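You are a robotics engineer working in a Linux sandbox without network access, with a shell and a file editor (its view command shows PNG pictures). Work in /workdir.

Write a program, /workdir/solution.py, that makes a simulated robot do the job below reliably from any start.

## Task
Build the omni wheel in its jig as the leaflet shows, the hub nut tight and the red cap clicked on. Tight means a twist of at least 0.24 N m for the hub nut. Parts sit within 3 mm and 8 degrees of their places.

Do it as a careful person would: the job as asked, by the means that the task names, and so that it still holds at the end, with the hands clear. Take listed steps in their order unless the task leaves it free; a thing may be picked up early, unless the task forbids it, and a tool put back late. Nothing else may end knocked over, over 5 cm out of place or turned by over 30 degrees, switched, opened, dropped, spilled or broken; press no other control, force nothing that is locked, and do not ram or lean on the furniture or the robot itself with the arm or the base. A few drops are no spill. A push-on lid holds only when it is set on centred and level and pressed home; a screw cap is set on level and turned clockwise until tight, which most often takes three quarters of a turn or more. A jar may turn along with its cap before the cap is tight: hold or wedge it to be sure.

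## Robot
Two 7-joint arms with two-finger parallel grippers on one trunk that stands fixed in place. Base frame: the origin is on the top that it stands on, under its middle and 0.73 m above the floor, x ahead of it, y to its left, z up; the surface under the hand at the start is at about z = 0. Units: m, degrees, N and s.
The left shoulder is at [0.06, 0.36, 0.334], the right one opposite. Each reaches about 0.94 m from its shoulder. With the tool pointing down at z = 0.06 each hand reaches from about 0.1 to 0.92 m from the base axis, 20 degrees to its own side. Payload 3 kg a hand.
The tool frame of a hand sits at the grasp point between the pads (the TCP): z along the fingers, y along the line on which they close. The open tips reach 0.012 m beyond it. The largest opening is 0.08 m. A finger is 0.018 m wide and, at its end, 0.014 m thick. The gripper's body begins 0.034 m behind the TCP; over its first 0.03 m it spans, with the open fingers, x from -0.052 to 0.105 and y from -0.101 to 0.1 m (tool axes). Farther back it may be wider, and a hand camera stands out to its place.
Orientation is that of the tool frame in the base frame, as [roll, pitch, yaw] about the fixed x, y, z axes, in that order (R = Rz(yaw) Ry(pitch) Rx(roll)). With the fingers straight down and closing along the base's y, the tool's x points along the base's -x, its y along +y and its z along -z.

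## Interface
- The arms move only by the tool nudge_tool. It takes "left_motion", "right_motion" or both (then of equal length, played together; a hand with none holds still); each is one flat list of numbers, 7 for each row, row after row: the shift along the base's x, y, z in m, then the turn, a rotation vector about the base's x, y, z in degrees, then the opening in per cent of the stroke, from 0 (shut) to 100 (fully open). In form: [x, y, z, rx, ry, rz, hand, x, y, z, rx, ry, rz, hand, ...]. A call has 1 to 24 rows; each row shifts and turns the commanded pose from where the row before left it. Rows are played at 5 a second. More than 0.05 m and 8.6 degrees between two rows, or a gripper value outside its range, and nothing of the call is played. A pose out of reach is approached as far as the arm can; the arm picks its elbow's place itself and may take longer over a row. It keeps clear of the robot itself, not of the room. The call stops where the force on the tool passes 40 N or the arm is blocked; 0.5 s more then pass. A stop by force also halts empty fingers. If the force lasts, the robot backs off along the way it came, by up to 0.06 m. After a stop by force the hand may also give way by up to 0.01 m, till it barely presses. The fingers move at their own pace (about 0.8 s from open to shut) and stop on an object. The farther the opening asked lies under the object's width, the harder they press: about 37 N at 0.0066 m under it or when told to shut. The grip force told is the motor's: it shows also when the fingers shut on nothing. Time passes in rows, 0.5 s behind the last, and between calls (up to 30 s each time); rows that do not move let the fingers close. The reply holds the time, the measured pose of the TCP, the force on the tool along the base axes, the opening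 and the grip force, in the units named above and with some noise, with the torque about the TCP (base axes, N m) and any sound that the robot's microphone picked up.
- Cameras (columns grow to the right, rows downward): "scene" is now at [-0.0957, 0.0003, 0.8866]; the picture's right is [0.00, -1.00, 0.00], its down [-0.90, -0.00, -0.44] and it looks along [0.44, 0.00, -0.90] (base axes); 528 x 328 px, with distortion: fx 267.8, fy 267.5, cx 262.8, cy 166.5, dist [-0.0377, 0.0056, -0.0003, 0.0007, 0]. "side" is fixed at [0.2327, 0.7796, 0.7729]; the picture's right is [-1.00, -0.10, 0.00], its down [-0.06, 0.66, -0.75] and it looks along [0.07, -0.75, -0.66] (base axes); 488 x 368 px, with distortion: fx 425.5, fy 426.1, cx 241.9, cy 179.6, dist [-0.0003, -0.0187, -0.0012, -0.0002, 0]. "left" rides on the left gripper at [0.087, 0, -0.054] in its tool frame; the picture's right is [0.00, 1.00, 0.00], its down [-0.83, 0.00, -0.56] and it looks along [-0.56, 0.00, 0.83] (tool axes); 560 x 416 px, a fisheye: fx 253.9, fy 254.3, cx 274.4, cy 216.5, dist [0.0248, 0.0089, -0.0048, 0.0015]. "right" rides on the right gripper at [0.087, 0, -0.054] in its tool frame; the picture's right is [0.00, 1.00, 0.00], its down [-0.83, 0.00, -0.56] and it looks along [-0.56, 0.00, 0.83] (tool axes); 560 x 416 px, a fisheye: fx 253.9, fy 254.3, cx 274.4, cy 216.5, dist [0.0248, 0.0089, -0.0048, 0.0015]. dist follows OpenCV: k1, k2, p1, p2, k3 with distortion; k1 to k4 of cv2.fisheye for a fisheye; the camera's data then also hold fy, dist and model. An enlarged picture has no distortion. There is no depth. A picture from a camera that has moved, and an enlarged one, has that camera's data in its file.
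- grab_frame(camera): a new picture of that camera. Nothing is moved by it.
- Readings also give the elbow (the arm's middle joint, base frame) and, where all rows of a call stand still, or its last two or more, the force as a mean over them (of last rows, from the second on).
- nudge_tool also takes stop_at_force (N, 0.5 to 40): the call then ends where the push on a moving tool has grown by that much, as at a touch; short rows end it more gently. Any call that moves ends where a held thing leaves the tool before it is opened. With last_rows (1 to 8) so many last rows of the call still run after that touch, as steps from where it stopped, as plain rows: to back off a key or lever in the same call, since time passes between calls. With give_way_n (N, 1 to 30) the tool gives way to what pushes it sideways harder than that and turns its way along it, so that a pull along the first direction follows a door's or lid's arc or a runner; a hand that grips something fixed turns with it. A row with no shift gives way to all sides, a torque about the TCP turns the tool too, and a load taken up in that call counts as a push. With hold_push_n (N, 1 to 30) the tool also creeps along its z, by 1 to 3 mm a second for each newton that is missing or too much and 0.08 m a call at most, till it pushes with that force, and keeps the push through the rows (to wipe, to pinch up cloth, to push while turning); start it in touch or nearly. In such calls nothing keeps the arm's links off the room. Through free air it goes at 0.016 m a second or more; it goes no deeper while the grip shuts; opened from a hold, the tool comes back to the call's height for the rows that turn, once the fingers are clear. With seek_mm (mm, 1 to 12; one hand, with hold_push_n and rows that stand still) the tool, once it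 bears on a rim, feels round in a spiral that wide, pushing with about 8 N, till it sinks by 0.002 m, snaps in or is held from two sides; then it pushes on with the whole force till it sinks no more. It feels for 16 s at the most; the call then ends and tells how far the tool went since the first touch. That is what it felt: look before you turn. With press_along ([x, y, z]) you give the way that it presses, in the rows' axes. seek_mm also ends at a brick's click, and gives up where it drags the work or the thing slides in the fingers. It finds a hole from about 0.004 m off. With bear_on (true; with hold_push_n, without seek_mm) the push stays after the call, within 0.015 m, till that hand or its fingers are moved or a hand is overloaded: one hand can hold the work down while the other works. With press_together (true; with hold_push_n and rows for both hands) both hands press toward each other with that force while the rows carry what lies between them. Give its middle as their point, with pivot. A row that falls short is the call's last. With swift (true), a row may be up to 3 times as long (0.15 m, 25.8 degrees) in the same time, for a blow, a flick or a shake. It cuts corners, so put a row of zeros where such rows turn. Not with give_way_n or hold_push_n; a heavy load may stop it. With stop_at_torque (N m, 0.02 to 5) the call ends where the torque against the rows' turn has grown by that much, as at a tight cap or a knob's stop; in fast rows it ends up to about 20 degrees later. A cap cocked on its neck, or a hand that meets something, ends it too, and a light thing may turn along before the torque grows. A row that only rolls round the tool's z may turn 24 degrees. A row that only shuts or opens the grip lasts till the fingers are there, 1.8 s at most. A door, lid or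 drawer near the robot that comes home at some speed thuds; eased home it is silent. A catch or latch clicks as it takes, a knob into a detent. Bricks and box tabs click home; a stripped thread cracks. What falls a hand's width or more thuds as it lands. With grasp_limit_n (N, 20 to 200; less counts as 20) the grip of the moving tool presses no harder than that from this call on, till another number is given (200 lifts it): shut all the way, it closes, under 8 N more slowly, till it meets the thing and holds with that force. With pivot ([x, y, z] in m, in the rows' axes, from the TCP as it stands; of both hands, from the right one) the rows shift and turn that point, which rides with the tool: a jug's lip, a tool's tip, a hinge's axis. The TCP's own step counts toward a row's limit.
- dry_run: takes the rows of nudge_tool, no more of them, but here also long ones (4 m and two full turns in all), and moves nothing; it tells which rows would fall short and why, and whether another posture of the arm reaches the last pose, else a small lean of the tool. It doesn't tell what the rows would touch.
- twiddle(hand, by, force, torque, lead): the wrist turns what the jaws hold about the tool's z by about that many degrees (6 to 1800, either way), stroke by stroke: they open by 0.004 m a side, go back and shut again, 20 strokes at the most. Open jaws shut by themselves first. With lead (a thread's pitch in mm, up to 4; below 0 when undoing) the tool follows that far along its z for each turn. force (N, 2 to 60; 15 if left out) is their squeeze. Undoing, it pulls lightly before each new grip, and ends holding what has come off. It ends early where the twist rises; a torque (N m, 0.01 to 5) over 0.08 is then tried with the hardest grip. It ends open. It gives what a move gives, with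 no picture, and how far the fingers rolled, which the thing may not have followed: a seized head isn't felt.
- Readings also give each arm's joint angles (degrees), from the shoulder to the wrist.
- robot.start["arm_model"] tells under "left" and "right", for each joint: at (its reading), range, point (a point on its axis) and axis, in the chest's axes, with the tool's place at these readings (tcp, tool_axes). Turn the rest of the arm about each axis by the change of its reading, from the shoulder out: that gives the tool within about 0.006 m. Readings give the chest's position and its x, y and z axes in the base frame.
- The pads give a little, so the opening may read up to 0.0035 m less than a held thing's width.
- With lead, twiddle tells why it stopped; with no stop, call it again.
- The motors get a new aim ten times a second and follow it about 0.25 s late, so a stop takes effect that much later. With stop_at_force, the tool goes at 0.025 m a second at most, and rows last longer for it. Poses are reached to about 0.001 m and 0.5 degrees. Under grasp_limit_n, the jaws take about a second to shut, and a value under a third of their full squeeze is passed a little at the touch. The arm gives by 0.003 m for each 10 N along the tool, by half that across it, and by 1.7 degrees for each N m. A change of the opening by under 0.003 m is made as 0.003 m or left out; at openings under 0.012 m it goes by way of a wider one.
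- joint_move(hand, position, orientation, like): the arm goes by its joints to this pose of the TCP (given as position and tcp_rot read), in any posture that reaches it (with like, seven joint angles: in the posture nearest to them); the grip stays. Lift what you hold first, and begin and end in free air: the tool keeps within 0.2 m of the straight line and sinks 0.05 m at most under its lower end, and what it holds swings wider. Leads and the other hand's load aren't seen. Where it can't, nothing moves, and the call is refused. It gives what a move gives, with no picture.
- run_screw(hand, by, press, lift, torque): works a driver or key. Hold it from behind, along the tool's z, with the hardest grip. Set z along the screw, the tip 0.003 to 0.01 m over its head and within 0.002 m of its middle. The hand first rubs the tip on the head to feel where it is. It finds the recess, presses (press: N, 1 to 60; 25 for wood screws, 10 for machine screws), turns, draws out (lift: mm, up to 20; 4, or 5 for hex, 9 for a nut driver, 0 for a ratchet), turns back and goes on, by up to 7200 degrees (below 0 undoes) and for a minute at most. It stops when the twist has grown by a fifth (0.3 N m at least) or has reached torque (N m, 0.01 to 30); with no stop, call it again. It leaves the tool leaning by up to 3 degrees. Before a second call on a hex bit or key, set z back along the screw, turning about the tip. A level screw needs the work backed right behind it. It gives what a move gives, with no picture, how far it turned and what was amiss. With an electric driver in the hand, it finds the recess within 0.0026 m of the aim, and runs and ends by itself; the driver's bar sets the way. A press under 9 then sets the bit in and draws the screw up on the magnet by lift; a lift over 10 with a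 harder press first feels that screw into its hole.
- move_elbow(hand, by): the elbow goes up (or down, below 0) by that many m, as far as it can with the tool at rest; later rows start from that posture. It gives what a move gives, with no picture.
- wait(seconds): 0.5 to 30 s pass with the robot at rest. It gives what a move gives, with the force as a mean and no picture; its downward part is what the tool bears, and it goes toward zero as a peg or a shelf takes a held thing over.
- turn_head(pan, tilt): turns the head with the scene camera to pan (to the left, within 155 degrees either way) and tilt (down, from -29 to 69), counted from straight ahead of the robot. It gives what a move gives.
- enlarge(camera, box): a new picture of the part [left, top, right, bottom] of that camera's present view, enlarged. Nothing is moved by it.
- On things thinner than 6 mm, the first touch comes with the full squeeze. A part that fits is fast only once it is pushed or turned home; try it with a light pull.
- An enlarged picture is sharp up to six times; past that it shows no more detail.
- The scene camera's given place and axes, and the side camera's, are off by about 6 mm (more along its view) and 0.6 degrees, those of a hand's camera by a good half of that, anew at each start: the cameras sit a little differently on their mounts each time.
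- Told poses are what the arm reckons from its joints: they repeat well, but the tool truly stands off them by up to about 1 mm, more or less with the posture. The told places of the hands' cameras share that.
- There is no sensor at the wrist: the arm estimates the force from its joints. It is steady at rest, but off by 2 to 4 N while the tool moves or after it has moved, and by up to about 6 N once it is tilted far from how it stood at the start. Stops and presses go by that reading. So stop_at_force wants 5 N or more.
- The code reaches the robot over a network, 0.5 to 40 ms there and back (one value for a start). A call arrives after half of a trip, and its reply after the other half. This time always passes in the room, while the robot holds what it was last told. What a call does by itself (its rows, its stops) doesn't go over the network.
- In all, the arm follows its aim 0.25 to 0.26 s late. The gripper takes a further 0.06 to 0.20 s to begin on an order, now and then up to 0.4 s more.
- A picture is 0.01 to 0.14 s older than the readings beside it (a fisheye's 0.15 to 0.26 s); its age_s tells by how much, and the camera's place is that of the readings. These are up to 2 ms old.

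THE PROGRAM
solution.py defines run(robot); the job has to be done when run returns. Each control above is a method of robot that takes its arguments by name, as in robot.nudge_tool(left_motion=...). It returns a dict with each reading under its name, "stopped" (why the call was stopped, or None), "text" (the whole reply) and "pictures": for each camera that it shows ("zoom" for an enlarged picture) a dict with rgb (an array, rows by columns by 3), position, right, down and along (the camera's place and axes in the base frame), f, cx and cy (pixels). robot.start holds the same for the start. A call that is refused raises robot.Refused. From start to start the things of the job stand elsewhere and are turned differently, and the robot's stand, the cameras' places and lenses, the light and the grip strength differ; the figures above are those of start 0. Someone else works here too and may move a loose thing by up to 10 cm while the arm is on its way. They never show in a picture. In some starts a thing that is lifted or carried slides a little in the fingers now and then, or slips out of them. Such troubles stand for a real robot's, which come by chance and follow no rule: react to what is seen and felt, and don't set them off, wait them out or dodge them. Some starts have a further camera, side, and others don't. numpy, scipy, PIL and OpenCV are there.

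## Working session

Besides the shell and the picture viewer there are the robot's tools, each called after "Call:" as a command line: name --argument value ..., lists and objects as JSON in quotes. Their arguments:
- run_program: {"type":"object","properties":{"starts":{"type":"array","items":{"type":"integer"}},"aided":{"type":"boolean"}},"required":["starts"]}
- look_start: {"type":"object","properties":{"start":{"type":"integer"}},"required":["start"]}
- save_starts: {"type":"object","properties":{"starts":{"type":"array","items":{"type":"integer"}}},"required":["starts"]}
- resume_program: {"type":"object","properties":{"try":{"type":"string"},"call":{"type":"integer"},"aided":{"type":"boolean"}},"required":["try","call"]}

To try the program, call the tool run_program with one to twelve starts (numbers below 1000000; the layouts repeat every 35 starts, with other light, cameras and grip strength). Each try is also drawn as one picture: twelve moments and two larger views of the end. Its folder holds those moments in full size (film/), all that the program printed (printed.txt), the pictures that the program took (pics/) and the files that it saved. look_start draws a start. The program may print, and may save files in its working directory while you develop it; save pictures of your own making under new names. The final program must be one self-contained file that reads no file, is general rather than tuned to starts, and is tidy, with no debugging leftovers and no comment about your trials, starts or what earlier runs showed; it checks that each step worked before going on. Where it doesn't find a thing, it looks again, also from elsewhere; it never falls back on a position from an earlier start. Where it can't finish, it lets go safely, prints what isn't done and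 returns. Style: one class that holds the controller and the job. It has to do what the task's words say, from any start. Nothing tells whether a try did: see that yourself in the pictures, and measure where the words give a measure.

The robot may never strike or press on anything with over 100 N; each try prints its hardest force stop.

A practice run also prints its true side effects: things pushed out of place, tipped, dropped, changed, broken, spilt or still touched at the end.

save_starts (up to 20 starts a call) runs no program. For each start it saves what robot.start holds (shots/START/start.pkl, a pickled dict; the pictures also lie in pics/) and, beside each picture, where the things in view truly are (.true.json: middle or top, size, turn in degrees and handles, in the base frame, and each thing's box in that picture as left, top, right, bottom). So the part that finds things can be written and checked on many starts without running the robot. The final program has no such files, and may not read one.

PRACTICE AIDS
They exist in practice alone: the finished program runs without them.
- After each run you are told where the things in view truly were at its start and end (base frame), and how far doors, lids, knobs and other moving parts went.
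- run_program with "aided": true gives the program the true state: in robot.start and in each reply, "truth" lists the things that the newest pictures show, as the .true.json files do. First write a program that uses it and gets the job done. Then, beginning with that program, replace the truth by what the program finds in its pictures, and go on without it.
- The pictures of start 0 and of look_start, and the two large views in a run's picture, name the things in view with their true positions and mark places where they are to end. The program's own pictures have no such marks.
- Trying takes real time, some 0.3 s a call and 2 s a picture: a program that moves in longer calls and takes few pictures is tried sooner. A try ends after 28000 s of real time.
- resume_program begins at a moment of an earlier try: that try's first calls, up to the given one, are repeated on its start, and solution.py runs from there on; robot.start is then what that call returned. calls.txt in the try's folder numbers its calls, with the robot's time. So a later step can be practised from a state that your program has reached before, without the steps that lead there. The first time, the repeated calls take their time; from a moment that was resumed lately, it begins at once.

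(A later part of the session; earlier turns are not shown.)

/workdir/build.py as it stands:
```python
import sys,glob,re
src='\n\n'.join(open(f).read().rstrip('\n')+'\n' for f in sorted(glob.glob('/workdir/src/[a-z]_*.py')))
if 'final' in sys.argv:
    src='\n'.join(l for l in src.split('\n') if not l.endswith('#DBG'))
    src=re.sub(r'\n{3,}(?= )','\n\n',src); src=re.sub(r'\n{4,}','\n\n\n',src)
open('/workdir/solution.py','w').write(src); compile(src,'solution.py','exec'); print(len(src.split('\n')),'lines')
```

```bash
cd /workdir && for s in 293 298; do echo "== $s"; grep -vE 'via|dump|hits (rack|blue|yellow|cap)' runs/040_start$s/log.txt | cut -c1-150 | awk '/TEST|pick nut|pick cap/{f=1} f' | sed '/pick cap/,$d' | head -48; done; echo; for s in 280 287 289 295 299 300; do echo "== $s"; grep -E 'TEST|set down|pick (nut|cap)' runs/040_start$s/log.txt | cut -c1-75; done
```

```text
== 293
 109.5 pick nut right (454.6 -138.8 14.0 | 180.0 0.0 165.4) [29.3 15.1 -0 146 0 18.9 43.8] 0.22
 113.6    see nut (454.5 -139.5 0.5 | 0.0 -0.0 0.4) off [-0.1 -0.7 0.5 0 -0 0] score 0.83 cover 1.00
 118.3    see nut (454.5 -139.5 0.6 | 0.0 0.0 -14.6) off [-0 -0 0.2 0 0 0] score 0.76 cover 1.00
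 120.0    gap 35.10 22.70
 127.7      SOUND heard: thud thud
 130.7 TEST DROP nut
 130.7 LOST nut (454.4 -139.3 130.0 | 179.9 -44.7 165.6)
 130.7 pick nut right (454.5 -139.5 14.5 | 180.0 0.0 -164.6) [29.2 15 0 146.1 -0 18.9 13.8] 0.71
 136.7    see nut (445.8 -127.5 -2.9 | 11.2 -10.2 -15.6) off [-11.4 9.4 -3.3 11.1 -10.2 -0.1] score 0.13 cover 1.00
 136.7       rests -44/0.13/up1.0 -30/0.16/up-0.8 -31/0.13/up-0.8 -33/0.14/up-0.8 -34/0.11/up-0.0 -34/0.16/up-0.0
 142.2       hits nut 0.49(429 -255 -140 up0.0) 0.49(367 -190 -85 up-0.0) 0.48(315 -191 89 up0.0)
 150.1       hits nut 0.63(631 48 87 up0.0) 0.56(659 51 -144 up-0.0) 0.52(566 42 87 up0.0)
 169.8       hits nut 0.49(316 -191 81 up0.0) 0.48(429 -262 117 up0.0) 0.47(336 -192 79 up0.0)
 177.7       hits nut 0.57(657 51 -130 up-0.0) 0.56(261 219 105 up0.0) 0.42(384 -308 -180 up-1.0)
 198.5       hits nut 0.44(63 441 0 up1.0) 0.43(30 465 21 up-0.0) 0.40(-58 421 0 up1.0)
 217.5       hits nut 0.51(424 -355 -44 up-0.0) 0.51(60 -443 -0 up1.0) 0.45(35 -471 -141 up-0.0)
 235.1       hits nut 0.48(318 -189 112 up0.0) 0.48(362 -189 -83 up-0.0) 0.47(429 -262 57 up-0.0)
 248.0       hits nut 0.44(238 -101 -8 up0.0) 0.43(306 -10 -55 up0.0) 0.42(287 -10 -88 up0.0)
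 253.5       hits nut 0.53(55 -280 0 up1.0) 0.48(322 -191 82 up-0.0) 0.41(238 -151 -42 up0.0)
 262.2       hits nut 0.51(53 281 -0 up1.0) 0.38(222 228 -78 up0.0) 0.31(289 287 10 up-0.8)
 270.8       hits nut 0.48(54 -439 -0 up1.0) 0.37(306 -404 70 up-0.8) 0.36(283 -387 -0 up-0.8)
 279.6       hits nut 0.49(55 439 -0 up1.0) 0.48(85 498 80 up0.0) 0.45(121 498 88 up0.0)
 292.3       hits nut 0.48(490 -55 104 up-0.0) 0.44(492 -72 -106 up-0.0) 0.43(482 8 151 up-0.0)
 298.6       hits nut 0.51(328 -192 93 up-0.0) 0.50(424 -310 -9 up-0.0) 0.47(422 -361 -68 up-0.0)
 308.0       hits nut 0.44(489 166 -139 up0.0) 0.40(527 165 24 up-0.0) 0.37(490 165 99 up-0.8)
 317.3       hits nut 0.52(422 -364 -17 up-0.0) 0.45(577 -367 -97 up-0.0) 0.44(433 -383 -163 up0.0)
 327.3       hits nut 0.32(422 601 0 up1.0) 0.32(446 612 0 up1.0) 0.31(360 648 -0 up1.0)
 335.0       hits nut 0.42(586 147 -120 up-0.0) 0.29(566 162 149 up-0.8) 0.20(584 196 0 up1.0)
 349.9       hits nut 0.37(544 -354 169 up-0.8) 0.35(551 -358 -180 up-1.0) 0.34(577 -355 156 up-0.8)
 363.8       hits nut 0.29(659 587 -0 up1.0) 0.29(732 604 -0 up1.0) 0.28(701 628 -0 up1.0)
 377.1       hits nut 0.53(429 -255 -168 up0.0) 0.49(319 -191 89 up0.0) 0.48(351 -190 -88 up-0.0)
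 385.0       hits nut 0.55(260 219 97 up0.0) 0.46(315 -254 0 up1.0) 0.43(299 -347 157 up-0.8)
 407.0       hits nut 0.45(63 441 -0 up1.0) 0.41(-58 421 -0 up1.0) 0.39(230 520 -0 up1.0)
 425.5       hits nut 0.56(405 -330 -175 up-0.0) 0.54(402 -370 2 up0.0) 0.49(62 -438 -0 up1.0)
 442.6       hits nut 0.48(338 -189 -84 up-0.0) 0.47(366 -189 -102 up-0.0) 0.45(481 0 56 up0.0)
 454.6       hits nut 0.44(325 -10 -78 up0.0) 0.43(238 -104 -108 up-0.0) 0.43(281 -10 9 up-0.0)
 460.4       hits nut 0.54(55 -280 -0 up1.0) 0.44(239 -136 19 up0.0) 0.41(258 -152 -13 up-0.0)
 468.8       hits nut 0.51(53 282 -0 up1.0) 0.37(222 228 -108 up0.0) 0.28(220 307 -180 up-1.0)
 477.2       hits nut 0.46(54 -440 -0 up1.0) 0.39(270 -362 4 up0.0) 0.39(286 -388 1 up-0.8)
 485.9       hits nut 0.51(54 439 -0 up1.0) 0.47(124 498 91 up0.0) 0.30(134 516 180 up-1.0)
 496.8       hits nut 0.47(490 -55 50 up0.0) 0.43(492 -72 -123 up-0.0) 0.42(493 151 41 up-0.8)
 502.4       hits nut 0.56(423 -309 -180 up0.0) 0.51(328 -192 91 up-0.0) 0.49(397 -196 97 up-0.0)
 512.1       hits nut 0.43(489 166 -131 up0.0) 0.41(527 166 -81 up0.0) 0.38(524 153 163 up-0.8)
 522.6       hits nut 0.54(422 -363 48 up-0.0) 0.46(432 -394 169 up0.0) 0.44(556 -359 107 up-0.0)
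 531.4       hits nut 0.35(422 601 0 up1.0) 0.33(364 638 -0 up1.0) 0.32(310 522 -0 up1.0)
 537.4       hits nut 0.42(586 148 -73 up-0.0) 0.32(569 164 133 up-0.8) 0.26(573 162 -180 up-1.0)
 550.6       hits nut 0.38(555 -357 -173 up-0.8) 0.37(582 -352 130 up-0.8) 0.34(585 -357 -26 up-0.0)
 564.1       hits nut 0.30(614 563 0 up1.0) 0.30(711 586 -0 up1.0) 0.28(735 551 -0 up1.0)
== 298
 112.6 pick nut right (355.0 103.0 14.0 | -180.0 -0.0 -75.5) [57.5 25.5 0 127 -0 27.5 -47] 0.38
 117.8    see nut (355.1 102.9 0.3 | -0.0 -0.0 -0.5) off [0.1 -0.1 0.3 -0 -0 0] score 0.74 cover 1.00
 122.5    see nut (355.2 103.1 0.2 | -0.0 0.0 104.5) off [0.2 -0.1 -0.1 -0 0 0] score 0.71 cover 1.00
 124.2    gap 34.50 21.90
 132.3      SOUND heard: thud thud
 135.3 TEST DROP nut
 135.3 LOST nut (355.2 102.8 129.6 | -179.9 -57.0 -75.6)
 135.3 pick nut right (355.1 102.9 14.3 | -180.0 -0.0 -75.5) [57.5 25.5 0 127 -0 27.5 -47] 1.00
 141.7    see nut (371.6 95.1 -4.3 | 10.1 3.9 104.8) off [-11.7 -14 -4.6 10.1 3.9 -0] score 0.15 cover 0.98
 141.7       rests -40/0.15/up1.0 -25/0.17/up-0.8 -29/0.17/up-0.8 -30/0.15/up-0.8 -31/0.15/up-0.8 -32/0.15/up0.0
 151.5      other posture left [42 3.9 -0 128.8 -1.1 67.2 -2.4] [31.1 3.9 11.1 128.9 -1.8 67.2 -1.7]
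 152.5       hits nut 0.43(291 216 62 up-0.0) 0.40(291 70 -71 up-0.0) 0.37(390 -26 157 up-0.8)
 159.7       hits nut 0.71(392 -22 180 up-1.0) 0.69(390 -22 173 up-0.8) 0.63(333 -69 -88 up0.0)
 159.7 pick nut right (394.1 -20.1 14.3 | -180.0 -17.0 -135.2) [45.4 22.3 0 129 0.3 45.7 0.4] 13.56
 197.7    see nut (388.6 -20.7 26.8 | 179.6 -0.2 104.8) off [2.2 -3 -5.8 -0.4 0.2 -0] score 0.65 cover 0.81
 197.7       rests 25/0.65/up-1.0 1/0.41/up1.0 -2/0.38/up-0.8 -3/0.37/up-0.8 -3/0.37/up-0.8 -4/0.37/up-0.0
 202.7      stopped: stopped in row 4 (right hand): touch
 203.8 pick nut right (389.9 -19.9 18.3 | 179.9 -36.6 -150.2) [37.6 31.1 5.5 113.8 5.5 71 10] 12.42
 219.8    see nut (388.2 -21.4 26.4 | 179.2 -0.0 104.8) off [-0.6 -0.6 0.4 -0.4 -0.1 -0] score 0.64 cover 0.83
 219.8       rests 24/0.64/up-1.0 25/0.65/up-1.0 1/0.40/up-0.8 -0/0.40/up-0.8 -1/0.39/up-0.8 -3/0.37/up-0.8
 224.9      stopped: stopped in row 3 (right hand): touch
 226.0 pick nut right (389.6 -21.0 18.1 | 180.0 -37.0 -165.2) [29.9 30.3 10.8 116.4 10.7 67.9 19] 12.45
 242.8    see nut (388.3 -21.4 26.1 | 178.6 -1.1 104.8) off [-0 0.1 0.5 -1.4 1.1 0] score 0.64 cover 0.83
 242.8       rests 24/0.64/up-1.0 20/0.60/up-1.0 4/0.43/up-0.8 -2/0.38/up-0.8 -3/0.37/up-0.8 -3/0.37/up-0.8
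 247.9      stopped: stopped in row 3 (right hand): touch
 249.1 pick nut right (389.5 -20.1 17.6 | 179.7 -35.3 -135.0) [43.9 30.7 1.8 114.1 -0.2 70.5 1] 12.56
 266.7    see nut (388.1 -20.8 25.9 | 178.6 -1.5 104.8) off [0.6 0 0.2 0 0.5 0] score 0.60 cover 0.83
 266.7       rests 20/0.60/up-1.0 16/0.56/up-1.0 1/0.41/up-0.8 -1/0.39/up-0.8 -1/0.39/up-0.8 -4/0.37/up-0.8
 271.9      stopped: stopped in row 4 (right hand): touch
 273.2 pick nut left (389.3 -21.5 17.3 | 177.5 -37.6 136.3) [48.9 36.3 0.1 104.3 0.7 77 4] 12.65
 299.7    see nut (387.4 -21.8 27.7 | 179.4 -1.5 104.8) off [-0.7 -0.9 -1.9 0.8 -0.1 0] score 0.53 cover 0.98
 299.7       rests 16/0.53/up-1.0 14/0.54/up-1.0 5/0.44/up-0.8 1/0.41/up-0.8 1/0.40/up-0.8 -1/0.39/up-0.8
 304.7      stopped: stopped in row 4 (left hand): touch
 305.8 pick nut left (388.7 -22.3 19.1 | 178.2 -37.6 150.9) [42.6 35.6 3.9 105.7 6.7 75.6 13] 12.37
 324.3    see nut (387.3 -21.5 28.4 | -177.9 -1.1 104.8) off [0.4 -0 -0.7 2.7 -0.4 -0] score 0.63 cover 1.00
 324.3       rests 28/0.63/up-1.0 18/0.55/up-1.0 -1/0.39/up-0.8 -1/0.39/up-0.8 -2/0.38/up-0.8 -2/0.38/up-0.8
 329.7      stopped: stopped in row 4 (left hand): touch
 330.8 pick nut left (387.7 -22.6 19.8 | -177.7 -38.6 118.5) [51 36.5 -0 103.8 -4.4 78.2 -7.3] 12.42
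 352.6    see nut (387.4 -21.5 28.8 | -178.8 -2.9 104.8) off [-0 0.1 -0.3 -1 1.8 -0] score 0.56 cover 1.00
 352.6       rests 20/0.56/up-1.0 16/0.53/up-1.0 -4/0.37/up-0.8 -5/0.36/up-0.8 -6/0.35/up-0.8 -7/0.35/up0.0
 357.7      stopped: stopped in row 4 (left hand): touch
 358.8 pick nut left (388.5 -21.5 20.1 | 177.5 -39.4 166.4) [36.6 35.2 7.4 107.3 12.8 74.2 22] 12.54
 381.2    see nut (387.3 -21.9 25.7 | 177.0 0.7 104.8) off [-0.6 -0.2 3 -4.1 -3.5 -0] score 0.57 cover 0.85
 381.2       rests 17/0.57/up-1.0 14/0.52/up-1.0 -2/0.39/up-0.0 -3/0.38/up-0.8 -3/0.37/up-0.8 -4/0.37/up-0.8
 386.4      stopped: stopped in row 4 (left hand): touch
 387.5 pick nut left (389.2 -21.5 17.3 | -179.2 -34.0 -165.8) [30.4 28 11.1 121.5 28.4 54.4 34] 12.85
 404.9    see nut (387.3 -22.3 28.5 | -177.5 -2.4 104.6) off [-0.4 0 -2.8 5.5 3.1 0] score 0.55 cover 1.00
 404.9       rests 18/0.55/up-1.0 12/0.52/up-1.0 7/0.46/up-0.8 5/0.44/up-0.8 2/0.42/up-0.8 -1/0.40/up-0.8

== 280
 110.0 pick nut right (488.7 -349.8 14.0 | 180.0 0.0 -179.8) [1.4 12.7 -0 1
 137.9 TEST DROP nut
 137.9 pick nut right (488.2 -350.8 13.8 | 180.0 -0.0 -179.8) [1.2 12.7 0 1
 157.5 pick nut left (320.6 -347.2 14.3 | -180.0 17.0 97.6) [63.9 49.3 6.4 
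 197.5 pick nut left (323.5 -352.5 14.3 | -180.0 0.0 97.6) [69.7 57.3 -0 68
 215.2 set down nut (320.0 -360.0 0.0 | 0.0 0.0 0.0) [70.1 58.8 -0 65.2 0 5
 226.1 TEST final grip nut True
 226.1 pick cap left (429.7 -283.3 15.0 | -180.0 0.0 105.2) [60.1 53.2 0 75
 246.7 TEST DROP cap
 246.7 pick cap right (429.1 -283.7 15.5 | 180.0 0.0 -164.8) [11.6 7.1 0 15
 264.9 pick cap left (408.4 -218.4 16.8 | 180.0 30.0 120.0) [57.6 38.9 1.2 
 314.1 set down cap (413.4 -277.7 13.0 | 19.3 90.0 0.0) [65.5 45.3 1.2 97.6
 354.6 pick cap right (434.5 -285.1 18.0 | 180.0 30.0 -19.3) [-4.8 15.9 11.
 384.5 set down cap (440.0 -300.0 0.0 | 0.0 0.0 0.0) [-10.3 34.8 11.9 115.4
 399.9 pick cap right (440.0 -300.0 15.0 | 180.0 0.0 -179.5) [9 8 -0 158.3 
 416.3 set down cap (440.0 -300.0 0.0 | 0.0 0.0 0.0) [9 8 0 158.3 -0 13.7 9
 427.3 TEST final grip cap True
== 287
 133.3 pick nut right (471.0 -62.8 14.0 | -180.0 -0.0 -45.4) [35.9 20.9 0 1
 155.6 TEST DROP nut
 155.6 pick nut right (472.8 -62.2 14.4 | 180.0 0.0 -135.4) [35.8 21 0 135.
 166.7 pick nut right (514.8 -111.9 17.4 | 180.0 20.0 -176.9) [58 24.2 -26.
 190.8 set down nut (263.1 65.5 21.0 | 180.0 37.0 60.7) [31 25.6 36 130.4 -
 214.0 pick nut right (262.0 63.5 17.9 | -180.0 23.0 -119.3) [70.9 19.1 -5.
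 236.4 pick nut left (257.6 58.0 13.6 | 180.0 -32.5 45.0) [65.7 10.4 -0.1 1
 251.1 pick nut left (259.7 58.9 12.9 | 179.6 -0.4 89.9) [56.1 6.1 -0 162.3
 272.3 set down nut (216.1 85.0 21.0 | 180.0 37.0 128.3) [60.3 1.6 0 169.1 
 290.2 pick nut left (217.5 83.2 17.9 | -180.0 23.0 -51.7) [56.9 6.1 2.3 15
 319.6 set down nut (235.1 90.7 17.7 | -62.3 90.0 0.0) [55.1 6.3 9.1 156.2 
 345.1 pick nut right (245.5 110.4 22.7 | 180.0 30.0 62.3) [59.1 31.6 9 111
 370.6 set down nut (240.0 100.0 0.0 | 0.0 0.0 0.0) [56.7 52 12.1 82.6 -1.1
 387.7 pick nut right (240.0 100.0 14.0 | -180.0 0.0 -119.9) [65.9 19.5 2.4
 404.0 set down nut (240.0 100.0 0.0 | 0.0 0.0 0.0) [66.2 19.5 2.2 138.1 -1
 415.1 TEST final grip nut True
 415.1 pick cap right (437.8 -345.3 15.0 | 180.0 0.0 164.6) [2.2 7.3 0 159.
 437.5 TEST DROP cap
 437.5 pick cap right (440.8 -347.1 15.3 | -180.0 -0.0 179.6) [2.1 7.5 -0.1
 447.9 pick cap right (397.3 -358.1 16.8 | 180.0 30.0 -0.0) [0.3 11.9 0 146
 482.6 pick cap left (382.2 -358.5 22.8 | 178.5 14.4 179.6) [74.9 61.5 -10.
 532.6 set down cap (460.0 -373.1 13.0 | 89.6 90.0 0.0) [49.2 62.7 18.2 69.
 569.7 pick cap right (460.0 -380.0 15.0 | 180.0 -0.0 -179.6) [-2.9 9.6 0 1
 595.5 set down cap (453.2 -358.4 13.0 | 13.1 90.0 0.0) [0 9.5 -0 155.6 0 1
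 612.3 pick cap right (474.9 -363.5 18.0 | 180.0 30.0 -13.1) [-6 20.4 3.5 1
 630.6 set down cap (460.0 -380.0 0.0 | 0.0 0.0 0.0) [-20.8 33.3 5.4 117.4 
 646.9 pick cap right (460.0 -380.0 15.0 | 180.0 0.0 164.5) [-2.9 9.6 0 155
 661.8 set down cap (460.0 -380.0 0.0 | 0.0 0.0 0.0) [-2.9 9.6 0 155.5 -0 1
 672.2 TEST final grip cap True
== 289
 116.4 pick nut right (357.1 -220.7 14.0 | -180.0 -0.0 150.3) [25.1 2.4 0 1
 140.4 TEST DROP nut
 140.4 pick nut left (358.5 -219.5 14.3 | 180.0 0.0 120.3) [62.8 38.3 -0 10
 162.6 pick nut right (354.6 -121.5 14.0 | -180.0 -0.0 -135.0) [39 7.6 0 15
 182.6 set down nut (360.0 -140.0 0.0 | 0.0 0.0 0.0) [36.3 6.9 0 160.5 -0 1
 194.0 TEST final grip nut True
 194.0 pick cap right (351.6 -42.1 15.0 | 180.0 -0.0 -119.7) [47.5 12.8 -0 
 214.6 TEST DROP cap
 214.6 pick cap right (352.4 -41.1 14.9 | -180.0 -0.0 -119.7) [47.5 12.9 -0
 225.2 pick cap right (313.2 -116.6 16.8 | -180.0 30.0 30.0) [35.2 13.3 6.1
 267.8 set down cap (422.8 -206.3 13.0 | -114.2 90.0 0.0) [-1.6 22.1 3.6 13
 314.1 pick cap left (413.7 -186.0 18.0 | 180.0 30.0 114.2) [45.8 36.7 11 1
 338.4 set down cap (420.0 -220.0 0.0 | 0.0 0.0 0.0) [75.8 63.3 -6.1 63.8 -
 354.0 pick cap right (420.0 -220.0 15.0 | -180.0 0.0 -165.1) [21.2 8.1 0 1
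 375.9 set down cap (420.0 -220.0 0.0 | 0.0 0.0 0.0) [21.2 8.1 0 158 -0 13.
 386.7 TEST final grip cap True
== 295
  97.3 pick nut right (486.9 -54.1 14.0 | 180.0 0.0 165.6) [35.6 22.9 -0 13
 118.3 TEST DROP nut
 118.3 pick nut right (485.9 -54.2 14.1 | -180.0 -0.0 -179.4) [35.7 22.8 -0
 129.9 pick nut right (419.5 -10.0 15.0 | 180.0 0.0 -4.3) [43.5 20.2 0.7 13
 153.5 set down nut (320.1 346.3 21.0 | 180.0 37.0 89.4) [69.6 54.2 -0 73.5
 174.2 pick nut right (320.0 344.0 17.9 | -180.0 23.0 -90.6) [59 48.3 11.6 
 195.4 set down nut (255.7 130.4 17.7 | -65.7 90.0 0.0) [73.2 26.4 -4.5 145
 219.5 pick nut right (264.8 150.8 22.7 | 180.0 30.0 65.7) [67.8 37.5 0 100
 239.0 set down nut (240.0 140.0 0.0 | 0.0 0.0 0.0) [61.4 59.1 8.7 68.5 1.5
 256.3 pick nut right (240.0 140.0 14.0 | -180.0 0.0 -119.4) [70.2 23.5 0 1
 272.6 set down nut (240.0 140.0 0.0 | 0.0 0.0 0.0) [70.2 23.5 -0 130.6 0 2
 283.8 TEST final grip nut True
 283.8 pick cap right (524.2 -262.5 15.0 | -180.0 0.0 -179.4) [11.9 17.2 -0
 307.8 TEST DROP cap
 307.8 pick cap right (522.6 -262.7 15.0 | 180.0 -0.0 -179.4) [11.8 17.1 0.
 319.2 pick cap right (420.9 -263.5 16.8 | -180.0 30.0 0.0) [10 15.7 2.4 14
 368.4 set down cap (403.3 -206.1 13.0 | -118.1 90.0 0.0) [2.3 21.2 0.4 141
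 418.0 pick cap left (392.8 -186.5 18.0 | 180.0 30.0 118.1) [54.3 35.3 4.2 
 444.2 set down cap (400.0 -160.0 0.0 | 0.0 0.0 0.0) [31.4 42 13 105.1 63.2
 457.3 pick cap left (400.0 -160.0 15.0 | 180.0 0.0 165.2) [56.8 34.1 0 110
 472.8 set down cap (400.0 -160.0 0.0 | 0.0 0.0 0.0) [56.8 34.1 0 110.9 -0 
 483.5 TEST final grip cap True
== 299
  92.2 pick nut right (446.7 -297.3 14.0 | 180.0 0.0 150.8) [9.2 8.9 -0 157
 116.5 TEST DROP nut
 116.5 pick nut right (443.8 -296.5 14.1 | -180.0 0.0 -179.2) [9.5 8.6 -0.1
 128.3 pick nut left (345.4 -242.7 17.7 | 180.0 -30.0 148.8) [49.5 58.4 17.
 162.0 set down nut (394.3 -191.2 17.7 | 57.4 90.0 0.0) [60.6 36.1 -1.6 122
 189.5 pick nut left (406.4 -209.9 22.7 | 180.0 30.0 -57.4) [58.5 61.2 0 56
 210.7 set down nut (400.0 -200.0 0.0 | 0.0 0.0 0.0) [78.1 69.2 -11.8 53.1 
 225.5 pick nut right (400.0 -200.0 14.0 | -180.0 0.0 -150.0) [25.2 7.3 -0 
 248.9 set down nut (400.0 -200.0 0.0 | 0.0 0.0 0.0) [25.2 7.3 -0 159.9 0 1
 259.9 TEST final grip nut True
 259.9 pick cap right (287.9 -414.3 15.0 | -180.0 -0.0 -44.2) [15.3 11.9 -3
 285.6 TEST DROP cap
 285.6 pick cap right (284.7 -411.9 15.2 | -180.0 -0.0 -59.2) [16.5 11.5 -3
 301.5 pick cap right (267.2 -388.9 16.8 | -180.0 30.0 -15.0) [-9.4 -3 -0 1
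 345.0 pick cap left (223.4 -410.0 16.8 | -180.0 30.0 15.0) [58.2 71.4 28.1
 391.9 set down cap (183.3 -53.9 13.0 | 118.7 90.0 0.0) [-25.4 72.1 62.1 16
 439.4 pick cap left (180.0 -60.0 15.0 | 180.0 -0.0 151.3) [66.4 13.4 6.7 1
 463.9 set down cap (196.7 -26.1 13.0 | -61.3 90.0 0.0) [65.3 10.1 3.9 154.
 484.9 pick cap right (207.4 -6.5 18.0 | 180.0 30.0 61.3) [61.3 16.9 4.9 13
 510.9 set down cap (180.0 0.0 0.0 | 0.0 0.0 0.0) [53.8 35.6 14.4 114.3 0.6
 527.7 pick cap right (180.0 0.0 15.0 | -180.0 0.0 -119.6) [66.5 7.5 4.5 15
 543.1 set down cap (180.0 0.0 0.0 | 0.0 0.0 0.0) [67.5 7.5 3.6 159.2 -2 13
 553.8 TEST final grip cap True
== 300
 122.9 pick nut right (413.7 -181.0 14.0 | -180.0 0.0 150.0) [26.8 9.4 0 15
 145.5 TEST DROP nut
 145.5 pick nut right (415.0 -180.1 14.3 | 180.0 0.0 -165.0) [26.9 9.5 0 15
 157.2 pick nut right (349.0 -143.3 14.3 | -180.0 -17.0 -165.0) [27.4 9 7.7
 189.6 pick nut right (342.5 -139.7 15.5 | -180.0 0.0 -179.9) [37.9 5.2 -0 
 209.6 set down nut (442.9 -205.6 21.0 | -180.0 37.0 -62.5) [22.8 10.8 -0 1
 225.2 pick nut left (441.9 -203.6 17.9 | 180.0 23.0 117.5) [50.1 38.6 5.6 
 249.8 pick nut left (441.9 -204.5 18.4 | -180.0 23.0 102.2) [39.8 39.8 16 
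 271.0 set down nut (421.5 -230.4 17.7 | -98.0 90.0 0.0) [63.6 67.1 -4.4 47
 294.6 pick nut left (418.4 -208.3 22.7 | 180.0 30.0 98.0) [31.8 40.8 25.4 
 315.7 set down nut (420.0 -200.0 0.0 | 0.0 0.0 0.0) [72.6 71.3 -4 48.2 -39
 330.7 pick nut right (420.0 -200.0 14.0 | -180.0 0.0 -150.1) [24 9.1 0 156
 354.8 set down nut (420.0 -200.0 0.0 | 0.0 0.0 0.0) [24 9.1 0 156.6 -0 14.
 365.7 TEST final grip nut True
 365.7 pick cap right (567.8 -170.7 16.4 | -180.0 20.0 -135.0) [-5.4 26.2 2
 390.0 TEST DROP cap
 390.0 pick cap right (568.4 -170.3 16.4 | 180.0 20.0 -135.0) [-6.2 26.4 23
 413.5 pick cap right (394.9 -355.6 16.8 | -180.0 30.0 0.0) [0.6 11.6 0 146
 463.0 set down cap (299.3 -306.9 13.0 | -84.3 90.0 0.0) [-25 7 3.9 168.4 7
 509.1 pick cap left (301.5 -284.7 18.0 | 180.0 30.0 84.3) [43.8 43.4 25.6 
 531.8 set down cap (320.0 -280.0 0.0 | 0.0 0.0 0.0) [35.9 64.4 28.3 70.3 3
 544.5 pick cap left (320.0 -280.0 15.0 | 180.0 0.0 164.9) [67.9 44 -0 92.6
 559.0 set down cap (320.0 -280.0 0.0 | 0.0 0.0 0.0) [67.9 44 -0 92.6 0 43.
 569.6 TEST final grip cap True
```

```bash
cd /workdir && rm -f tmp/drop.json && python3 build.py && cp -r src old/src9 && cat tmp/sum.sh
```

```text
1863 lines
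for d in "$@"; do echo "== $d"; grep -h "NOT SEATED\|LOST\|peck [2-9]\|FAILED\|NO WAY\|refused\|dry run\|off aim\|SOUND\|set down\|touch at\|press\|score 0\.[0-3]\|other posture\|stopped: [^s]\|stopped: stopped.*: [^t]" $d/log.txt | cut -c1-170; done
```

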